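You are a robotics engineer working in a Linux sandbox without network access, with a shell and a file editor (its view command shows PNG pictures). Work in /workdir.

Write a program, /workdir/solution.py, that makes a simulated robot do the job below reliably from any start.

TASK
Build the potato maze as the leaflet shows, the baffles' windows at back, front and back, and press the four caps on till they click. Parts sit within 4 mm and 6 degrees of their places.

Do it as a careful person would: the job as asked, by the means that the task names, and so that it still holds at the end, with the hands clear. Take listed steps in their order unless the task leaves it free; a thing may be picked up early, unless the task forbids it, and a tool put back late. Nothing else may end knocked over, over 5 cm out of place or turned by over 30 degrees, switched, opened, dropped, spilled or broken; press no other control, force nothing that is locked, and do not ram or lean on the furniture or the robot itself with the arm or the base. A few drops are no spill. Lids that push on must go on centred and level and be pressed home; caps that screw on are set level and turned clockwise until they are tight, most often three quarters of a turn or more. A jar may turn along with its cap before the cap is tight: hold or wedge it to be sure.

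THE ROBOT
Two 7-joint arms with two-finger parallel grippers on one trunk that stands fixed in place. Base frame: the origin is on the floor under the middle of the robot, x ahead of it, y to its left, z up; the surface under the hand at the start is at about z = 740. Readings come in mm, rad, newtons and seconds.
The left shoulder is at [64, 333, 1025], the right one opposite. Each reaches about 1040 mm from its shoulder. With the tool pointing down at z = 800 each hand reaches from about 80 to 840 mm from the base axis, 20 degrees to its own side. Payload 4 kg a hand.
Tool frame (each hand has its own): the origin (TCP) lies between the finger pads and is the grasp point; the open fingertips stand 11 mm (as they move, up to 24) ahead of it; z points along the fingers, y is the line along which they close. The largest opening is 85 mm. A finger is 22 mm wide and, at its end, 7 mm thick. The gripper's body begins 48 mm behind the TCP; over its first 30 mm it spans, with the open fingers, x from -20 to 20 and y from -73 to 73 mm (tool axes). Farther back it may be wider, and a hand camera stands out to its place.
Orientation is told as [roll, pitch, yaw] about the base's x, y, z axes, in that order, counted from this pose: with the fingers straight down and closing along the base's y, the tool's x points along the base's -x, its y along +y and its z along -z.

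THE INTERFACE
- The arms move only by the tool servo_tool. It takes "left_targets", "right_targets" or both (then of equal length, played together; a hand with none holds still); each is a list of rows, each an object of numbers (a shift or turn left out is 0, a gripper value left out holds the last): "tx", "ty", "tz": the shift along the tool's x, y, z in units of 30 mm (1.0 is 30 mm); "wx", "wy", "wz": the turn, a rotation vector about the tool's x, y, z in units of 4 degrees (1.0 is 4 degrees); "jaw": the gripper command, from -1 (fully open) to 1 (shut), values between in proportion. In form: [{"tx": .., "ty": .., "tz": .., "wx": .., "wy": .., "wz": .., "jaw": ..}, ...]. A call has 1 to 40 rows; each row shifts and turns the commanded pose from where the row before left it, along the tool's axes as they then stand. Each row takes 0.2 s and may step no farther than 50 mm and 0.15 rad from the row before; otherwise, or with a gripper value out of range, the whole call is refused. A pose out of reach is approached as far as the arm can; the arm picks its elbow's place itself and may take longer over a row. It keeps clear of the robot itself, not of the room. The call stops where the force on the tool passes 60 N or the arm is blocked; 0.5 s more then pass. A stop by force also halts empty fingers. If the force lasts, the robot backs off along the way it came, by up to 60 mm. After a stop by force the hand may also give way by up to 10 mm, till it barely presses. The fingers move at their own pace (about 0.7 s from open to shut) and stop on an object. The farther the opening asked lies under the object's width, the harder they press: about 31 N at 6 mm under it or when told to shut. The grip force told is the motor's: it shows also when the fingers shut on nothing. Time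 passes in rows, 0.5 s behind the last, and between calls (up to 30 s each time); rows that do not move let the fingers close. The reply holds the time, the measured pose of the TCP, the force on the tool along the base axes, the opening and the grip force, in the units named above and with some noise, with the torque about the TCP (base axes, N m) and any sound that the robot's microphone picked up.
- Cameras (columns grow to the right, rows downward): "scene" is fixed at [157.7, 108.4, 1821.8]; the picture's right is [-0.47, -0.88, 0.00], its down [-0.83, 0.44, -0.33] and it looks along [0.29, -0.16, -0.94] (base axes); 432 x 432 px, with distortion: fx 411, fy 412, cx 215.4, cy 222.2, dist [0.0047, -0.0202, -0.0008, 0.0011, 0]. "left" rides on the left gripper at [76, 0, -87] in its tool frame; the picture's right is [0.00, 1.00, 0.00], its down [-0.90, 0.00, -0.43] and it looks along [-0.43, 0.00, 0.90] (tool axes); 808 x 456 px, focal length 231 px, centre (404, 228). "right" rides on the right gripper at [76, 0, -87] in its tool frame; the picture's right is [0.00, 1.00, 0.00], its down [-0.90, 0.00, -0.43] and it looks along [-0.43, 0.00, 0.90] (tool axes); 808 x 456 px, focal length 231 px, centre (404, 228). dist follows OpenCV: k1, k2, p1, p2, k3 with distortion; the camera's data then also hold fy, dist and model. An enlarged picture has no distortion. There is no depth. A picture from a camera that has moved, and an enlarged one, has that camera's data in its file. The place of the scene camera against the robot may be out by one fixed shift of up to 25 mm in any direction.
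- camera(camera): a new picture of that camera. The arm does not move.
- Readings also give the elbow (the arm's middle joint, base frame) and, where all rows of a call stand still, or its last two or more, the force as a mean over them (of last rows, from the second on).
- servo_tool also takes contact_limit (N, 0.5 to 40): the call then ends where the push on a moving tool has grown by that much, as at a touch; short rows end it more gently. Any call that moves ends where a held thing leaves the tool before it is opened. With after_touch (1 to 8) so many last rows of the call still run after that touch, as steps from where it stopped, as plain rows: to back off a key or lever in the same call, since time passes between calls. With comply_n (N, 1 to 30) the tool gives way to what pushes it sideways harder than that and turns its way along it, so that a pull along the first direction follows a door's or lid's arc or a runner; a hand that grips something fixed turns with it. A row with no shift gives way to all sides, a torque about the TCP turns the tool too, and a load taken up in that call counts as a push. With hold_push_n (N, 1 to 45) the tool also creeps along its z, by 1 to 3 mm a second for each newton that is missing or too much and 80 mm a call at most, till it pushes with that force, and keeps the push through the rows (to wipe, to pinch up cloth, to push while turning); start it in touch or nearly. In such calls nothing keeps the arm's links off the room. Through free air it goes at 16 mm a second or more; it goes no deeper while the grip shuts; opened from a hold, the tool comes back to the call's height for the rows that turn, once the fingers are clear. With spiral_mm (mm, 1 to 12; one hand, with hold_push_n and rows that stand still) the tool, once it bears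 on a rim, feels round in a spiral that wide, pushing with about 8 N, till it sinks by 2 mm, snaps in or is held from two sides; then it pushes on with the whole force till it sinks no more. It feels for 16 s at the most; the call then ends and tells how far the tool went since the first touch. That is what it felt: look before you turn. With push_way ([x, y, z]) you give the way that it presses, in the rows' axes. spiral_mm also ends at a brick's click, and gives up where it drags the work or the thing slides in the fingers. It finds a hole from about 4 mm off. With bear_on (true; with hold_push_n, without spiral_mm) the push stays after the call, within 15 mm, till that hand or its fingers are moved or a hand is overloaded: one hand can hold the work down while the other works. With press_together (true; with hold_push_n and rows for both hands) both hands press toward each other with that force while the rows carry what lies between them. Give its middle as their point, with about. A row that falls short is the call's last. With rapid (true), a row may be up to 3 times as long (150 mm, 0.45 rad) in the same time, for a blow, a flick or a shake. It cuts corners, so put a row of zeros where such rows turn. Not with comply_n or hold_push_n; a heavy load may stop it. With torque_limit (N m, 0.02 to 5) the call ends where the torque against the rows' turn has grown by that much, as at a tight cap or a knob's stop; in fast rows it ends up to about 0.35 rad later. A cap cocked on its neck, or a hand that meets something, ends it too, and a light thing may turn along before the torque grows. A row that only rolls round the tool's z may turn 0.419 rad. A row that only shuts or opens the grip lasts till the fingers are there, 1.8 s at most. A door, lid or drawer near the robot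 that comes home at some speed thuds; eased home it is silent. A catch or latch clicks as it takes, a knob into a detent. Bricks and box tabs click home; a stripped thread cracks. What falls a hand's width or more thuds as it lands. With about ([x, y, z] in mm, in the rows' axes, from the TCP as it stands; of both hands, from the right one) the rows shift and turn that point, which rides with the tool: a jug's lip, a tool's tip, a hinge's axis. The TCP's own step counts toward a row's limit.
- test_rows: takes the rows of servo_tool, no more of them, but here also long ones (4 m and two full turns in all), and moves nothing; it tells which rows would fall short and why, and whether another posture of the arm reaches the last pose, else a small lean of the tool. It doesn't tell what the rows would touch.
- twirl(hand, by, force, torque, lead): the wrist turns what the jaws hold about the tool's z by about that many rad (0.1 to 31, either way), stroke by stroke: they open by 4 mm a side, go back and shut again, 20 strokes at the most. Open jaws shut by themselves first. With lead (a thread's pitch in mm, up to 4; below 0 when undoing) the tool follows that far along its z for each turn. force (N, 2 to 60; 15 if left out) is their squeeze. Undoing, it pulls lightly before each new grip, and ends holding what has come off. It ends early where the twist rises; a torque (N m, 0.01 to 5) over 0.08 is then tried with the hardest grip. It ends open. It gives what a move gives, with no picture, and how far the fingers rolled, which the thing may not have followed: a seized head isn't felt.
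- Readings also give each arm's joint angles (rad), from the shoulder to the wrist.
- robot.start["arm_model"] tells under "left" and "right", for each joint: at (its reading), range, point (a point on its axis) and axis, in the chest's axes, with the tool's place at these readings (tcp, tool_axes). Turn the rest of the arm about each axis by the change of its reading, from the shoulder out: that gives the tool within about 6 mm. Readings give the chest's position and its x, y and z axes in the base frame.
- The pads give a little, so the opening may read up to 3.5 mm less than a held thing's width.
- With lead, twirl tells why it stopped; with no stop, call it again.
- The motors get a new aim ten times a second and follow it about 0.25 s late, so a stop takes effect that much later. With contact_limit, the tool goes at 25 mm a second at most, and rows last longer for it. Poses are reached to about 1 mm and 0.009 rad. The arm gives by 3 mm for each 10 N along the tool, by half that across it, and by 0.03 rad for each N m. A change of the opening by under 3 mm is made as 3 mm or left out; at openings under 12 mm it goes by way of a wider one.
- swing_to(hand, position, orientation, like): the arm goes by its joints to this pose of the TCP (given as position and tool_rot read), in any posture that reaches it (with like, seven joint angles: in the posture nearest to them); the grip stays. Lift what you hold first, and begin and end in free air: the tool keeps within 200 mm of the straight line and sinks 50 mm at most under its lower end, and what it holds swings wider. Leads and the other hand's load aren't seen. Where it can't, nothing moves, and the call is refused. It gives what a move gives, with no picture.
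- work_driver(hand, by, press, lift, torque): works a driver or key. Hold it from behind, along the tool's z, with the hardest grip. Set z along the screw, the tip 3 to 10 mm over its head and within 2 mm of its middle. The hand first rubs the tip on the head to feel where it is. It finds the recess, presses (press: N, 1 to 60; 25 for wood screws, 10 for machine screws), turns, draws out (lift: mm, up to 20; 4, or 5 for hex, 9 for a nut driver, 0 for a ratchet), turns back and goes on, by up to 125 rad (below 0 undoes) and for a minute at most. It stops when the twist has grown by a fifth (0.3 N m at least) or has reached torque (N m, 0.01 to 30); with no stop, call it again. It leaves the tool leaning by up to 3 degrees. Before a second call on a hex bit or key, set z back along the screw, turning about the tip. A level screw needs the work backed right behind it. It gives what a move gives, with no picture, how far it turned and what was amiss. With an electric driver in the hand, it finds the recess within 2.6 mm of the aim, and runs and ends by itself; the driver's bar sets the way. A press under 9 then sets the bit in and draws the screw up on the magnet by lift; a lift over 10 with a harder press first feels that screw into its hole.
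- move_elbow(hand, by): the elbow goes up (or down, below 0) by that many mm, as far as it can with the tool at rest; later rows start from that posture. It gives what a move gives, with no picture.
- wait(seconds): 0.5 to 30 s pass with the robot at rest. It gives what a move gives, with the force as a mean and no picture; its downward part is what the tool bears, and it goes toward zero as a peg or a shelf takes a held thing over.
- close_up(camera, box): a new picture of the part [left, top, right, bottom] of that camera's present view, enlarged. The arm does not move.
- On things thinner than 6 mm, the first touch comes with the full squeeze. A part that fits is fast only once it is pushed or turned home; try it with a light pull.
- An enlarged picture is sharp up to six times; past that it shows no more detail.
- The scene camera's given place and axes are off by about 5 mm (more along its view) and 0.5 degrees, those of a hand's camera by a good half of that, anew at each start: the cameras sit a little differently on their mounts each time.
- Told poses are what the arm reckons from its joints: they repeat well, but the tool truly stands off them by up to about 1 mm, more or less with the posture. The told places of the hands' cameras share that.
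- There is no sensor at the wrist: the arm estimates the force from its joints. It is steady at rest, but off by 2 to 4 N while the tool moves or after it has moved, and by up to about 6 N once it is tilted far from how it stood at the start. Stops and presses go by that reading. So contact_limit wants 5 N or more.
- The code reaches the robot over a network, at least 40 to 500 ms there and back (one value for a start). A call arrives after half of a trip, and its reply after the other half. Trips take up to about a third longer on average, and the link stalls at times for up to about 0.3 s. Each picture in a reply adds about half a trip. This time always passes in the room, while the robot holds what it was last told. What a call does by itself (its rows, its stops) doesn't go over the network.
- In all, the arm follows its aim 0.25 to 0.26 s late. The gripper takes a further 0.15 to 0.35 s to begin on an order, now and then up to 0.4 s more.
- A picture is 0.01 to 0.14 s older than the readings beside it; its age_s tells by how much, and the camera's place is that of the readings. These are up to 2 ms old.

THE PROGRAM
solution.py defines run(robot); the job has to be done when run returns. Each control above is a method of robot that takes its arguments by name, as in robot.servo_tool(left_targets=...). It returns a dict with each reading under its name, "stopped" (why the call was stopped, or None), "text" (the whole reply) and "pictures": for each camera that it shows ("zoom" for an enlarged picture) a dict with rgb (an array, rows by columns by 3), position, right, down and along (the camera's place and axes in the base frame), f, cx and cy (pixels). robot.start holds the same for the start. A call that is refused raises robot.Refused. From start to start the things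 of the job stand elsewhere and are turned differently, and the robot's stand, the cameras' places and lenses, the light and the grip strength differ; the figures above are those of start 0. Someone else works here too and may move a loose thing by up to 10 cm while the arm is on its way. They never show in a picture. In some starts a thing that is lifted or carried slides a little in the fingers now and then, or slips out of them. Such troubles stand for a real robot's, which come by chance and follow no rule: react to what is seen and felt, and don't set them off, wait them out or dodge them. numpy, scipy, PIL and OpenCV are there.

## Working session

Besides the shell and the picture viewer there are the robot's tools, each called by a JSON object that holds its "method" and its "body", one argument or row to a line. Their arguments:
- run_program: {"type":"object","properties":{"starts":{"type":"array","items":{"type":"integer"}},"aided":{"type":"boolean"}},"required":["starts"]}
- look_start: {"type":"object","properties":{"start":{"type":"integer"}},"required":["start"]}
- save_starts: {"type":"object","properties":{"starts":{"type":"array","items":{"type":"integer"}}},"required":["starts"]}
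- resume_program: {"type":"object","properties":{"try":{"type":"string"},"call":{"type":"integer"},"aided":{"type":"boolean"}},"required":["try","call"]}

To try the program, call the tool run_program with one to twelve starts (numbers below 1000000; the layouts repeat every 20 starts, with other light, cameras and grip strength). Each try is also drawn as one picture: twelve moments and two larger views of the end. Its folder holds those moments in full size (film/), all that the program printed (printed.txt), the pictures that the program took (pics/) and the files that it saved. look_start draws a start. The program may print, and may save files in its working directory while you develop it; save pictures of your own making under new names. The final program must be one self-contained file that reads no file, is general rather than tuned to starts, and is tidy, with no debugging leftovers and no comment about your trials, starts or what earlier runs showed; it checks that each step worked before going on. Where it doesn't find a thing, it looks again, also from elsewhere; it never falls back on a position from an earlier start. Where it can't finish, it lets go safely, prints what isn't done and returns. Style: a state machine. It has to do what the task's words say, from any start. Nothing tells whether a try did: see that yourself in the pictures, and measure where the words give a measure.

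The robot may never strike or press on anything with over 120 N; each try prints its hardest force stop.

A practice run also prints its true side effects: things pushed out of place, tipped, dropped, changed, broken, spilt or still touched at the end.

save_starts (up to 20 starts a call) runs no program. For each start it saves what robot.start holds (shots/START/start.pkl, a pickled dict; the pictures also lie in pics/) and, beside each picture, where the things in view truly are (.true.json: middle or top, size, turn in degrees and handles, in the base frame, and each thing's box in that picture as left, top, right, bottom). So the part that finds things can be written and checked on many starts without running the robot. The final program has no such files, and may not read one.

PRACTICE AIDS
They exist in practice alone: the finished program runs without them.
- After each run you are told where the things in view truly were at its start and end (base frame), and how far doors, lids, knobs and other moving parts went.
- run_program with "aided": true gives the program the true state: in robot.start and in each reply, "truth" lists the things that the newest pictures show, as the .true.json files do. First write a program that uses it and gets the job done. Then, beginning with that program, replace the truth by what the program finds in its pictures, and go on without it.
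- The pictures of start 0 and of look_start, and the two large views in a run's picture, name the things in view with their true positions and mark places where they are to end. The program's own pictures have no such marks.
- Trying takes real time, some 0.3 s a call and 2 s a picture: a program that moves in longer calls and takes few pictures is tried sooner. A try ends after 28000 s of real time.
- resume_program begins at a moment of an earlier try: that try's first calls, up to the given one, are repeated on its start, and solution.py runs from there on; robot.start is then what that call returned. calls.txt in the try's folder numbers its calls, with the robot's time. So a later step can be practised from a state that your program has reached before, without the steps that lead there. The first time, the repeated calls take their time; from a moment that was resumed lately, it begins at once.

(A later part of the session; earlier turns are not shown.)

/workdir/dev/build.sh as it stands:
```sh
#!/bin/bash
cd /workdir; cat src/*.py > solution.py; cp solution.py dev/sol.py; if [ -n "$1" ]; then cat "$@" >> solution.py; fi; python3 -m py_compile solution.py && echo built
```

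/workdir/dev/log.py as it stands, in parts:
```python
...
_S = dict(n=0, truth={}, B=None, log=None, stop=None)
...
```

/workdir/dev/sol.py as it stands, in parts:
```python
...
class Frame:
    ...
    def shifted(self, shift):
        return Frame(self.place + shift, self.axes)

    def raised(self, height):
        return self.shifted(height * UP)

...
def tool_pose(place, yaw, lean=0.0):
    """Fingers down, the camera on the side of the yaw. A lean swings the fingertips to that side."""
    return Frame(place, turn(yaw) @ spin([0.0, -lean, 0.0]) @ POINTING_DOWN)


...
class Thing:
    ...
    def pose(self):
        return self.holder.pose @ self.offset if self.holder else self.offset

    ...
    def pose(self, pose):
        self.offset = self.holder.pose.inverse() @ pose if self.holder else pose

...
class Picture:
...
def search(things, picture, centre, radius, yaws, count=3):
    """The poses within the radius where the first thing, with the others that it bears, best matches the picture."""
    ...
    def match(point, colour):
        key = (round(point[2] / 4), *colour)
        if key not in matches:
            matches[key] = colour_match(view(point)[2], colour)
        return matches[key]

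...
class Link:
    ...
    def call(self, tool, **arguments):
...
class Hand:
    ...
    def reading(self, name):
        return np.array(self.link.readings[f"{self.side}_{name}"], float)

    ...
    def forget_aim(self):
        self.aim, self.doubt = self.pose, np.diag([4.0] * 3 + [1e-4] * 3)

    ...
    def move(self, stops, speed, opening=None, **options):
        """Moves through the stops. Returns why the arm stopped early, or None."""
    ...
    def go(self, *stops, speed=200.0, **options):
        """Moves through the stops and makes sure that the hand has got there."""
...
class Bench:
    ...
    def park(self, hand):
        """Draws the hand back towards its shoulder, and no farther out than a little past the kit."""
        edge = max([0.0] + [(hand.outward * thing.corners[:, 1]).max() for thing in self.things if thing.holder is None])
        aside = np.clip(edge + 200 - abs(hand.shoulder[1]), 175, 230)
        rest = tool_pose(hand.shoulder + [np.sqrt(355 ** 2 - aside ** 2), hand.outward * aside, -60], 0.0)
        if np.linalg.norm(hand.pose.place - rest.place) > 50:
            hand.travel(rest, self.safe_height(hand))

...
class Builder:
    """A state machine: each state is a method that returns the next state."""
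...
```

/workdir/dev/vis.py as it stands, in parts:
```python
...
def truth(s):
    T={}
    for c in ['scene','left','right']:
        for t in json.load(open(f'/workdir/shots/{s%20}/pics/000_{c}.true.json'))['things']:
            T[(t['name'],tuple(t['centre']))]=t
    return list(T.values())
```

View /workdir/v/a.png

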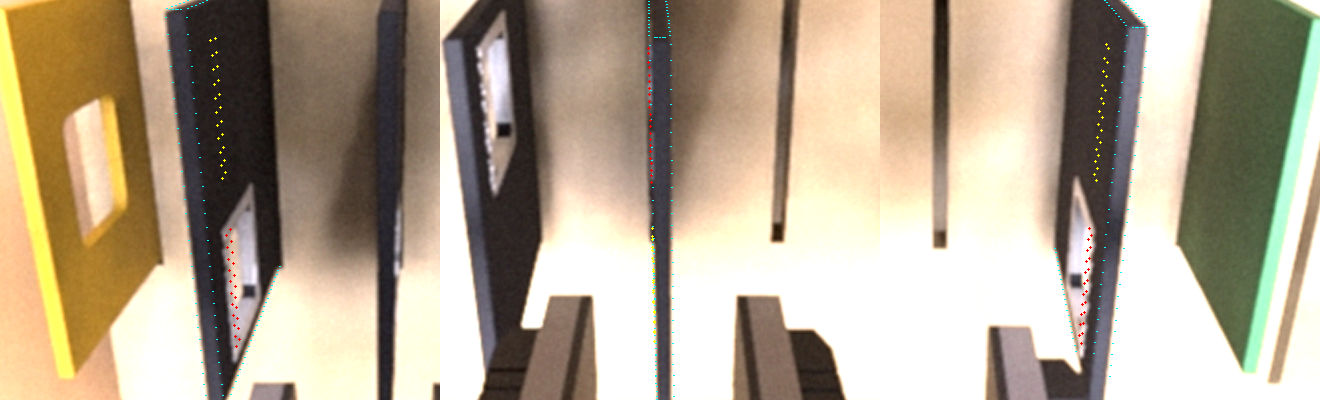

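```bash
cd /workdir && for s in 47 41; do n=$(grep -n '!!' runs/017_start$s/log.txt | head -1 | cut -d: -f1); sed -n "$((n-9)),$((n+14))p" runs/017_start$s/log.txt | sed 's/ q\[.*\] ey[-0-9]*//' | cut -c1-170; echo; done; python3 dev/slides.py runs/017_*; grep -c 'move_elbow' runs/017*/log.txt | tr '\n' ' '; grep -c swing runs/017*/log.txt | tr '\n' ' '; grep -h "snap" runs/017*/log.txt | grep -o 'F\[[^]]*\]' | tr -d 'F[]' | awk '{printf "%s ", $3}'
```

```text
    plan left lean 0 twist 81 spare 170
  #257 t448 l 2r  p[615.9 329.9 916.8] F[-0.9 -1.   0.6] w22.0  
  #258 t450 l 2r {'contact_limit': 9} p[615.8 330.  869.8] F[-1.4 -0.2 -0.7] w22.0  
    fit long wall [259] s0.7 -> 0.94 d[-0.47  0.01  0.01][-0.07 -0.02  0.15] TRUTH d[ 0.6 -0.2  0.2] dyaw -0.1 tilt 2 
    fit long wall [256, 259] s0.7 -> 0.93 d[ 0.42  0.11 -0.12][ 0.07  0.03 -0.06] TRUTH d[ 0.6 -0.7  0.1] dyaw -0.2 tilt 2 
  #260 t452 l 2r {'contact_limit': 9} p[615.3 330.7 831.4] F[-0.9 -0.2  0.6] w22.0  
  #261 t454 l 1r  p[615.1 330.7 831.6] F[-1.1 -0.1  1. ] w4.0  
    fit long wall [262] s0.7 -> 0.92 d[ 0.44 -0.7   0.01][ 0.03 -0.01  0.01] TRUTH d[ 0.9 -0.6 -0.9] dyaw -0.3 tilt 0 
  #263 t456 l 12r  p[615.4 330.6 927.8] F[ 0.7 -0.9 -0.1] w0.0 stopped in row 10 (left hand): the held thing left the tool; 
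!! SETBACK the left hand did not get where it should: stopped in row 10 (left hand): the held thing left the tool; the commanded pose is now the measured one
== recover long wall #263 t456 real496
  #264 t459 l 8r  p[435.9 275.1 999.9] F[0.2 0.2 0. ] w0.0  
    fit rack [265] s1.5 -> 0.96 d[-0.37 -0.18 -0.04][ 0.    0.   -0.04]  
== approach long wall #265 t459 real499
    plan left lean 0 twist 81 spare 170
  #266 t461 l 6r  p[556.2 341.7 918.3] F[-0.9 -1.6  0.6] w22.0  
    fit rack [267] s1.5 -> 1.00 d[ 0.    0.03 -0.06][0.   0.   0.11]  
    fit long wall [267] s0.7 -> 0.62 d[ 1.83  0.11 -0.01][-4.88  0.06 -0.06] TRUTH d[-0.9 -0.6  0.3] dyaw -0.2 tilt 6 
== take long wall #267 t461 real501
    plan left lean 0 twist 81 spare 170
  #268 t462 l 2r  p[615.7 329.8 918.2] F[-0.8 -1.2  0.1] w22.0  
  #269 t465 l 2r {'contact_limit': 9} p[614.8 329.6 870.1] F[0.6 0.1 0.5] w22.0  
    fit long wall [270] s0.7 -> 0.97 d[-0.44 -0.26 -0.09][-2.8   0.01 -0.05] TRUTH d[ 1.  -0.5  0. ] dyaw -0.2 tilt 6 
    fit long wall [267, 270] s0.7 -> 0.97 d[ 0.07 -0.14 -0.09][-0.08 -0.02  0.02] TRUTH d[ 0.9 -0.6 -0. ] dyaw -0.2 tilt 6 

    fit cap 4 [394] s1.5 -> 0.97 d[-0.13 -0.56 -0.04][0. 0. 0.] TRUTH d[-203.8 -592.3 -116.5] dyaw 0.0 tilt 0 
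== take cap 4 #394 t697 real788
    plan right lean 12 twist -6 spare 402
  #395 t698 r 1r  p[ 449.3 -401.4  917.4] F[0.9 3.1 0.4] w36.5  
  #396 t703 r 6r {'contact_limit': 9} p[ 448.7 -401.5  796.7] F[ 0.8 -0.3  1.5] w36.5  
    fit cap 4 [397] s1.5 -> 0.91 d[-0.19 -0.09 -0.05][0. 0. 0.] TRUTH d[-204.  -592.4 -116.6] dyaw 0.0 tilt 0 
    fit cap 4 [394, 397] s1.5 -> 0.94 d[ 0.09  0.05 -0.01][0. 0. 0.] TRUTH d[-204.  -592.3 -116.6] dyaw 0.0 tilt 0 
  #398 t705 r 2r {'contact_limit': 9} p[ 448.8 -401.2  773.3] F[2.2 0.6 1.3] w36.5  
  #399 t707 r 1r  p[ 448.9 -401.2  773.4] F[2.2 0.6 1.3] w0.0  
!! SETBACK the fingers have not closed on the cap 4
== recover cap 4 #399 t707 real796
  #400 t708 r 1r  p[ 448.9 -401.2  773.4] F[2.  0.5 1.3] w36.1  
  #401 t711 r 12r  p[ 449.7 -401.5  918.6] F[ 0.5  0.1 -1.9] w36.1  
  #402 t714 r 13r  p[ 415.8 -332.1  999.7] F[ 2.2 -1.1 -1.5] w36.1  
    fit cap 4 [403] s1.5 -> 0.01 d[0.03 0.   0.  ][0. 0. 0.] TRUTH d[-203.9 -592.3 -116.5] dyaw 0.0 tilt 0 
    search cap 4 [403] r130 [(0.68, 481.0, -408.0, 0), (0.1, 551.0, -374.0, 0), (0.1, 543.0, -320.0, 0), (0.06, 537.0, -272.0, 0), (0.06, 545.0, -396.0, 0), (0.05, 439.0,
    fit cap 4 [403] s5.0 -> 1.00 d[ 1.32  1.66 -0.01][0. 0. 0.] TRUTH d[-174.6 -596.7 -116.5] dyaw 0.0 tilt 0 
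== approach cap 4 #403 t714 real803
    plan right lean 12 twist -6 spare 372
  #404 t718 r 13r  p[ 478.5 -405.4  917.8] F[-0.1  1.8  2.3] w36.1  
    fit cap 4 [405] s1.5 -> 0.98 d[ 0.57  0.08 -0.04][0. 0. 0.] TRUTH d[-174.1 -596.6 -116.5] dyaw 0.0 tilt 0 
== take cap 4 #405 t718 real807
    plan right lean 12 twist -6 spare 372
  #406 t719 r 1r  p[ 479.3 -405.4  918. ] F[0.4 1.3 2.4] w36.1  

017_start41 clear pane 292 -> 295 dx dy dz dtilt dyaw [ 0.6 -0.6 -3.1  1.   0.4]
017_start41 cap 4 414 -> 417 dx dy dz dtilt dyaw [-35.    0.3   8.7   0.    0. ]
017_start44 potato 53 -> 56 dx dy dz dtilt dyaw [-1.4 -1.8 -0.9  2.  -4.1]
017_start44 baffle 1 75 -> 78 dx dy dz dtilt dyaw [-1.2  1.2 -3.8  0.   0.3]
017_start44 post 4 225 -> 228 dx dy dz dtilt dyaw [-0.3 -0.6 -2.1  0.  -0.1]
017_start44 short wall 267 -> 270 dx dy dz dtilt dyaw [-0.7 -0.4 -5.2  0.   0.5]
017_start44 cap 4 421 -> 424 dx dy dz dtilt dyaw [-33.4   0.3   9.5   0.   -0.4]
017_start45 baffle 1 70 -> 73 dx dy dz dtilt dyaw [ 0.6 -0.3 -1.8  0.  -0. ]
017_start45 post 4 197 -> 200 dx dy dz dtilt dyaw [  0.3   0.6 -18.6   1.    0.3]
017_start45 window wall 220 -> 223 dx dy dz dtilt dyaw [-0.2  0.8 -2.9  0.  -0. ]
017_start45 cap 2 351 -> 354 dx dy dz dtilt dyaw [ 0.7 -0.2 -0.8  0.  -4.2]
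017_start45 cap 3 375 -> 378 dx dy dz dtilt dyaw [-32.5   0.3   9.2   0.    0.3]
017_start47 baffle 2 95 -> 98 dx dy dz dtilt dyaw [ 0.1  0.9 -7.3  0.  -0.4]
017_start47 short wall 241 -> 244 dx dy dz dtilt dyaw [ 0.3 -0.6 -5.3  0.  -0.3]
017_start47 clear pane 295 -> 298 dx dy dz dtilt dyaw [  1.2  -0.1 -16.8   0.   -0.6]
017_start47 cap 1 338 -> 341 dx dy dz dtilt dyaw [-0.8  0.1  0.4  0.  -1.8]
017_start47 cap 4 410 -> 413 dx dy dz dtilt dyaw [-34.9   1.    8.4   0.    0. ]
017_start49 cap 4 405 -> 408 dx dy dz dtilt dyaw [-17.5   6.1   9.1   0.   -0.5]
017_start51 cap 4 409 -> 412 dx dy dz dtilt dyaw [-36.    1.1   8.4   0.    0.4]
017_start53 cap 3 404 -> 407 dx dy dz dtilt dyaw [-34.8   0.6   9.6   0.   -0.1]
017_start54 cap 3 383 -> 386 dx dy dz dtilt dyaw [-34.    0.1   9.1   0.   -0.1]
017_start56 pot 29 -> 32 dx dy dz dtilt dyaw [-0.6  0.5  1.6  0.  -0. ]
017_start56 cap 4 401 -> 404 dx dy dz dtilt dyaw [-36.   -0.    8.7   0.   -0.1]
017_start57 cap 3 401 -> 404 dx dy dz dtilt dyaw [-34.3   0.4   8.2   0.    0. ]
017_start58 cap 3 370 -> 373 dx dy dz dtilt dyaw [ -8.3  -2.3   8.8   0.  -15.1]
runs/017_start41/log.txt:2 runs/017_start44/log.txt:0 runs/017_start45/log.txt:0 runs/017_start47/log.txt:0 runs/017_start49/log.txt:2 runs/017_start50/log.txt:1 runs/017_start51/log.txt:3 runs/017_start53/log.txt:1 runs/017_start54/log.txt:1 runs/017_start56/log.txt:1 runs/017_start57/log.txt:2 runs/017_start58/log.txt:1 runs/017_start41/log.txt:0 runs/017_start44/log.txt:1 runs/017_start45/log.txt:0 runs/017_start47/log.txt:0 runs/017_start49/log.txt:0 runs/017_start50/log.txt:0 runs/017_start51/log.txt:0 runs/017_start53/log.txt:0 runs/017_start54/log.txt:0 runs/017_start56/log.txt:0 runs/017_start57/log.txt:0 runs/017_start58/log.txt:1 30.8 20.2 23.3 23.5 12.2 13.2 24.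 22.3 29. 25.5 15.8 17.2 14.3 16.9 27. 21.9 19.3 25. 24.5 23.7 17.8 15.5 30.6 23.8 17.8 22.8 18.5 27.1 20.6 20.2 27.4 18.7 14.4 21.1 30.7 26.8 27.5 19.2 27.7 26.1 19.2 16.6 24. 27.5 
```

```bash
cd /workdir && cat > dev/slides2.py <<'E'
import sys,re
for R in sys.argv[1:]:
    out=[]; state=''
    for l in open(R+'/log.txt'):
        if l.startswith('=='): m=re.match(r'== (\w+) (.*?) ?#',l); state,part=m[1],m[2]; first=True
        elif state=='insert' and l.startswith('    fit '+part) and first:
            first=False; d=[float(x) for x in re.search(r' d\[(.*?)\]',l)[1].split()]
            if abs(d[2])>1.3: out.append(f'{part}:{d[2]:.0f}')
        elif 'left the tool' in l and l.startswith('  #'): out.append(f'DROP({part},{state})')
    print(R[5:],*out)
E
python3 dev/slides2.py runs/014_* runs/015_* runs/017_*; sed -n 262,266p runs/017_start47/calls.txt | cut -c1-250
```

```text
014_start20
014_start27
014_start34 lid:-3
014_start38
015_start20 potato:3 long wall:-3 clear pane:-2
015_start21 potato:2 post 4:-2 clear pane:1
015_start22 potato:2 post 1:-3 window wall:-7 long wall:-2 long wall:-7
015_start23 DROP(baffle 2,align)
015_start24 potato:3 window wall:2 long wall:-2 clear pane:-3 cap 1:2 cap 3:2
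015_start25
015_start26 post 4:-2
015_start28 baffle 3:-9 post 2:-2 post 4:-2
017_start41 baffle 3:-2 post 1:-2 post 4:-2 short wall:1 long wall:-3 clear pane:-4 cap 3:2
017_start44 potato:2 baffle 1:-3 post 4:-3 short wall:-5
017_start45 potato:2 baffle 1:-3 post 4:2 window wall:-4
017_start47 potato:3 baffle 2:-7 short wall:-3 DROP(long wall,take) clear pane:-8
017_start49 long wall:-4 clear pane:-5
017_start50 post 4:2
017_start51 window wall:-2 long wall:-3 clear pane:-2
017_start53 potato:2
017_start54 post 4:-1
017_start56 potato:2 post 3:1
017_start57 post 2:-2
017_start58 clear pane:-1
262 453.9 s close_up
263 456.4 s servo_tool
264 458.6 s servo_tool
265 458.7 s camera
266 460.9 s servo_tool
```

```bash
cd /workdir && grep -A22 '== align post 4' runs/017_start45/log.txt | sed 's/ q\[.*\] ey[-0-9]*//' | cut -c1-170;  grep -A22 '== align clear' runs/017_start47/log.txt | sed 's/ q\[.*\] ey[-0-9]*//' | cut -c1-170; python3 - <<'E'
import json
for R,n,name in (('45',(194,197,200),'corner post'),('47',(292,295,298),'clear pane')):
    T={k:t for k,t in map(json.loads,open(f'/workdir/runs/017_start{R}/truth.jsonl'))}
    P={d['n']:d for d in map(json.loads,open(f'/workdir/runs/017_start{R}/pics.jsonl'))}
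    for k in n:
        if k in T: print(k,[round(x) for x in P[k]['tool'][0]],[t['centre'] for t in T[k] if t['name']==name][-2:])
E
```

```text
== align post 4 #198 t357 real405
  #199 t360 r 10r  p[382.9 -80.7 993.4] F[ 0.1 -1.9 -0.3] w20.0  
    fit base [200] s1.5 -> 0.91 d[ 0.01 -0.2  -0.03][ 0.    0.   -0.07] TRUTH d[-0.4 -0.7 -0. ] dyaw 0.4 tilt 0 
== insert post 4 #200 t360 real408
  #201 t361 r 1r  p[383.  -81.1 994.1] F[ 0.3 -1.9 -0.5] w20.0  
  #202 t366 r 5r {'contact_limit': 9} p[383.4 -81.2 877.5] F[ 1.5 -1.6  0.2] w20.0  
    fit post 4 [203] s0.5 -> 0.53 d[-0.17  0.59  2.39][-0.02  0.2   0.01] TRUTH d[-1.3 -0.  21.4] dyaw -0.5 tilt 0 
    fit post 4 [203] s4.0 -> 0.69 d[  0.97   0.48 -13.47][0.08 1.04 0.25] TRUTH d[-0.8  0.5  5.5] dyaw -0.2 tilt 0 
    fit base [203] s0.5 -> 0.95 d[-0.28  0.22  0.01][ 0.    0.   -0.11] TRUTH d[-0.7 -0.7 -0. ] dyaw 0.3 tilt 0 
  #204 t368 r 1r {'contact_limit': 8} p[381.9 -82.8 882.1] F[ 0.4 -1.5 -0.7] w20.0  
  #205 t370 r 12r {'contact_limit': 7} p[382.3 -82.2 867.5] F[-0.1 -0.9  0.8] w20.0 stopped in row 10 (right hand): the force on the tool change 
  #206 t372 r 4r {'contact_limit': 10} p[382.7 -81.7 867.5] F[-0.6 -0.6  0.8] w20.0 stopped in row 4 (right hand): the force on the tool changed 
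== let_go post 4 #206 t372 real421
  #207 t373 r 1r  p[382.7 -81.7 867.5] F[-0.6 -0.5  0.6] w20.0  
  #208 t374 r 1r  p[382.5 -81.2 867.5] F[ 0.3 -0.9  0. ] w30.0  
  #209 t376 r 6r  p[382.2 -81.6 918.3] F[ 0.5 -0.5 -0.7] w30.0  
== inspect post 4 #209 t376 real424
  #210 t377 r 1r  p[ 358.3 -108.6  917.6] F[ 0.  -0.8 -0.1] w30.0  
    fit base [211] s0.8 -> 0.89 d[ 0.31  0.57 -0.02][0.   0.   0.07] TRUTH d[-0.9 -0.1 -0. ] dyaw 0.3 tilt 0 
    fit post 4 [211] s0.3 -> 0.91 d[ 0.05 -0.09  0.  ][-0.1  -0.02 -0.15] TRUTH d[-0.4  0.2 -0. ] dyaw 0.2 tilt 0 
== approach window wall #211 t377 real426
    plan left lean 0 twist 85 spare 441
  #212 t381 r 14r  p[ 332.7 -561.8  964.3] F[ 0.7 -0.7  0.8] w30.0  
== align clear pane #296 t506 real551
  #297 t510 l 15r  p[ 420.5 -117.7  976.3] F[ 0.4 -1.   0. ] w4.0  
    fit base [298] s1.5 -> 0.85 d[-0.24 -0.43 -0.06][0.   0.   0.13] TRUTH d[ 0.8 -0.7 -0.1] dyaw 0.5 tilt 0 
    fit post 3 [298] s0.3 -> 0.90 d[-0.11 -0.03 -0.01][-0.12  0.05 -0.07] TRUTH d[ 0.2 -0.7 -0.1] dyaw 0.3 tilt 0 
    fit post 4 [298] s0.3 -> 0.90 d[ 0.02 -0.02 -0.03][ 0.14  0.21 -0.12] TRUTH d[ 1.3 -1.  -0.1] dyaw 0.4 tilt 0 
== insert clear pane #298 t510 real556
  #299 t512 l 6r  p[451.2   8.6 978.5] F[-0.8  0.1 -1.1] w4.0  
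  #300 t514 l 1r {'contact_limit': 9} p[451.    8.3 952.8] F[ 0.1 -0.2 -1.2] w4.0  
    fit clear pane [301] s0.5 -> 0.82 d[-0.73  0.47 -8.15][-0.02  0.   -0.06] TRUTH d[-1.3  0.3  8.6] dyaw 0.5 tilt 0 
    fit base [301] s0.5 -> 0.81 d[0.07 0.45 0.01][ 0.    0.   -0.04] TRUTH d[ 1.  -0.3 -0.1] dyaw 0.4 tilt 0 
  #302 t515 l 1r {'contact_limit': 8} p[451.4   7.5 951.1] F[-0.1 -0.2 -1.3] w4.0  
  #303 t520 l 26r {'contact_limit': 7} p[452.    8.5 876.2] F[-0.1  0.1  1.5] w4.0 stopped in row 21 (left hand): the force on the tool changed 
  #304 t521 l 8r {'contact_limit': 10} p[451.9   8.2 876.2] F[-0.2  0.2  1.3] w4.0 stopped in row 4 (left hand): the force on the tool changed  
== let_go clear pane #304 t521 real573
  #305 t522 l 1r  p[451.9   8.2 876.3] F[ 0.2 -0.1  1. ] w14.0  
  #306 t524 l 6r  p[452.    7.9 918.6] F[-0.5 -1.  -1.4] w14.0  
== inspect clear pane #306 t524 real577
  #307 t525 l 1r  p[417.6  16.6 917.5] F[-0.6 -0.2  1.3] w14.0  
    fit base [308] s0.8 -> 0.87 d[-0.05  0.12  0.02][ 0.    0.   -0.11] TRUTH d[ 0.8 -0.6 -0. ] dyaw 0.4 tilt 0 
    fit clear pane [308] s0.7 -> 0.79 d[0.57 0.   0.01][-0.14  0.01  0.04] TRUTH d[-0.2 -1.2 -0.5] dyaw 0.5 tilt 0 
== approach lid #308 t525 real579
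    plan right lean 0 twist -9 spare 230
  #309 t529 l 16r  p[332.  562.4 964.2] F[ 0.3 -1.   0. ] w14.0  
194 [408, -376, 907] [[523.0, 76.0, 809.0], [408.0, -376.0, 811.0]]
197 [408, -376, 851] [[523.0, 76.0, 809.0], [408.0, -376.0, 811.0]]
200 [383, -81, 993] [[523.0, 76.0, 809.0], [383.0, -80.0, 935.0]]
292 [576, 339, 870] [[572.0, 332.0, 791.0]]
295 [576, 341, 832] [[575.0, 332.0, 792.0]]
298 [420, -118, 976] [[413.0, -116.0, 919.0]]
```

```bash
cd /workdir; cat > dev/x5.py <<'E'

def run(robot):
    _S.update(log=open('log.txt', 'w'), pf=open('pics.jsonl', 'w'), tf=open('truth.jsonl', 'w'), t0=_time.time(), n=0)
    B = _S['B'] = Builder(robot); h = B.bench.hands[1]; B.bench.park(B.bench.hands[0])
    def show(t): print(t, h.pose.place, h.reading('joint angles'), h.reading('elbow'), [l for l in B.link.readings['text'].splitlines() if not l.startswith(('left', 'right_', 'clock', 'chest'))])
    h.go(tool_pose([368, -383, 917], -0.77), opening=36); h.go(tool_pose([276.4, -368.5, 918], -0.77)); show('in')
    h.move([tool_pose([276.4, -368.5, 797], -0.77)], 200, contact_limit=9); show('down')
    h.forget_aim(); h.move([h.aim.raised(20)], 50); show('up')
    print(B.link.call('test_rows', right_targets=[{'tz': -1.0}])['text'][:500])
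    h.forget_aim(); h.move([h.aim.shifted([15, 0, 10])], 50); show('out')
    try: B.link.call('move_elbow', hand='right', by=200); show('elbow')
    except Setback as e: print(e)
    h.forget_aim(); h.move([h.aim.raised(20)], 50); show('up')
    try: B.link.call('swing_to', hand='right', position=[350, -380, 960], orientation=h.reading('tool_rot').tolist(), like=[0, .2, 0, 2, 0, 1, -.6]); show('swing')
    except Setback as e: print(e)
E
dev/build.sh dev/log.py dev/x5.py
```

```text
built
```

{"method": "run_program", "body": {
  "starts": [50]
}}

```text
start 50: the program ran to its end; ended at 33 s after 10 calls; force stops 0; side effects: none; picture: runs/018_start50/film.png
truly, at the start (base frame, mm): maze base middle [444.0, 53.0, 752.0], turned 106.0 degrees; window wall middle [295.0, 332.0, 791.0], turned -81.0 degrees; black baffle middle [334.0, 338.0, 798.0], turned -81.0 degrees; black baffle middle [374.0, 344.0, 798.0], turned -81.0 degrees; black baffle middle [413.0, 350.0, 798.0], turned -81.0 degrees; short wall middle [453.0, 357.0, 791.0], turned -81.0 degrees; clear pane middle [493.0, 363.0, 791.0], turned -81.0 degrees; long wall middle [532.0, 369.0, 791.0], turned -81.0 degrees; corner post middle [367.0, -187.0, 811.0], turned -87.0 degrees; corner post middle [370.0, -241.0, 811.0], turned -87.0 degrees; corner post middle [373.0, -295.0, 811.0], turned -87.0 degrees; corner post middle [376.0, -349.0, 811.0], turned -87.0 degrees; clay pot middle [287.0, -188.0, 762.0], turned -87.0 degrees; seed potato middle [291.0, -261.0, 772.0], turned -87.0 degrees; maze lid middle [481.0, -262.0, 757.0], turned -87.0 degrees; post cap middle [321.0, -316.0, 752.0], turned 93.0 degrees
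truly, at the end (base frame, mm): maze base middle [444.0, 53.0, 752.0], turned 106.0 degrees; window wall middle [295.0, 332.0, 791.0], turned -81.0 degrees; black baffle middle [334.0, 338.0, 798.0], turned -81.0 degrees; black baffle middle [374.0, 344.0, 798.0], turned -81.0 degrees; black baffle middle [413.0, 350.0, 798.0], turned -81.0 degrees; short wall middle [453.0, 357.0, 791.0], turned -81.0 degrees; clear pane middle [493.0, 363.0, 791.0], turned -81.0 degrees; long wall middle [532.0, 369.0, 791.0], turned -81.0 degrees; corner post middle [367.0, -187.0, 811.0], turned -87.0 degrees; corner post middle [370.0, -241.0, 811.0], turned -87.0 degrees; corner post middle [373.0, -295.0, 811.0], turned -87.0 degrees; corner post middle [376.0, -349.0, 811.0], turned -87.0 degrees; clay pot middle [287.0, -188.0, 762.0], turned -87.0 degrees; seed potato middle [291.0, -261.0, 772.0], turned -87.0 degrees; maze lid middle [481.0, -262.0, 757.0], turned -87.0 degrees; post cap middle [321.0, -316.0, 752.0], turned 93.0 degrees
in [ 276.  -367.7  917.5] [-0.74 -0.   -0.55  2.34 -0.    0.8  -0.58] [  51.9 -332.1 1445.9] ["right joints allow a turn about the tool's z of: [2.443, -3.491]"]
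down [ 276.1 -369.5  797. ] [-1.04  0.89 -1.35  2.53  1.28  0.91 -2.08] [ 214.  -615.1 1294.1] ["right joints allow a turn about the tool's z of: [1.222, -5.236]"]
up [ 275.7 -368.8  817.4] [-1.09  0.84 -1.43  2.51  1.17  0.93 -1.99] [ 192.  -610.1 1310. ] ["right joints allow a turn about the tool's z of: [2.618, -5.585]"]
every row is in reach
out [ 291.1 -369.   828.1] [-1.1   0.83 -1.46  2.45  1.11  0.96 -1.93] [ 189.2 -609.  1312.9] ["right joints allow a turn about the tool's z of: [4.363, -5.585]"]
elbow [ 291.  -368.9  827.3] [-0.53  0.32 -0.43  2.47  0.34  0.41 -0.97] [ 169.1 -399.9 1425.1] ['right hand out of reach, approached as far as the arm can: row 1']
up [ 290.8 -368.9  847.3] [-0.59  0.26 -0.5   2.44  0.26  0.49 -0.89] [ 141.9 -392.9 1433.1] ["right joints allow a turn about the tool's z of: [4.363, -5.585]"]
swing [ 350.  -379.5  960.4] [-0.15  0.07  0.03  2.08 -0.    0.98 -0.6 ] [  90.8 -340.2 1444. ] []
```

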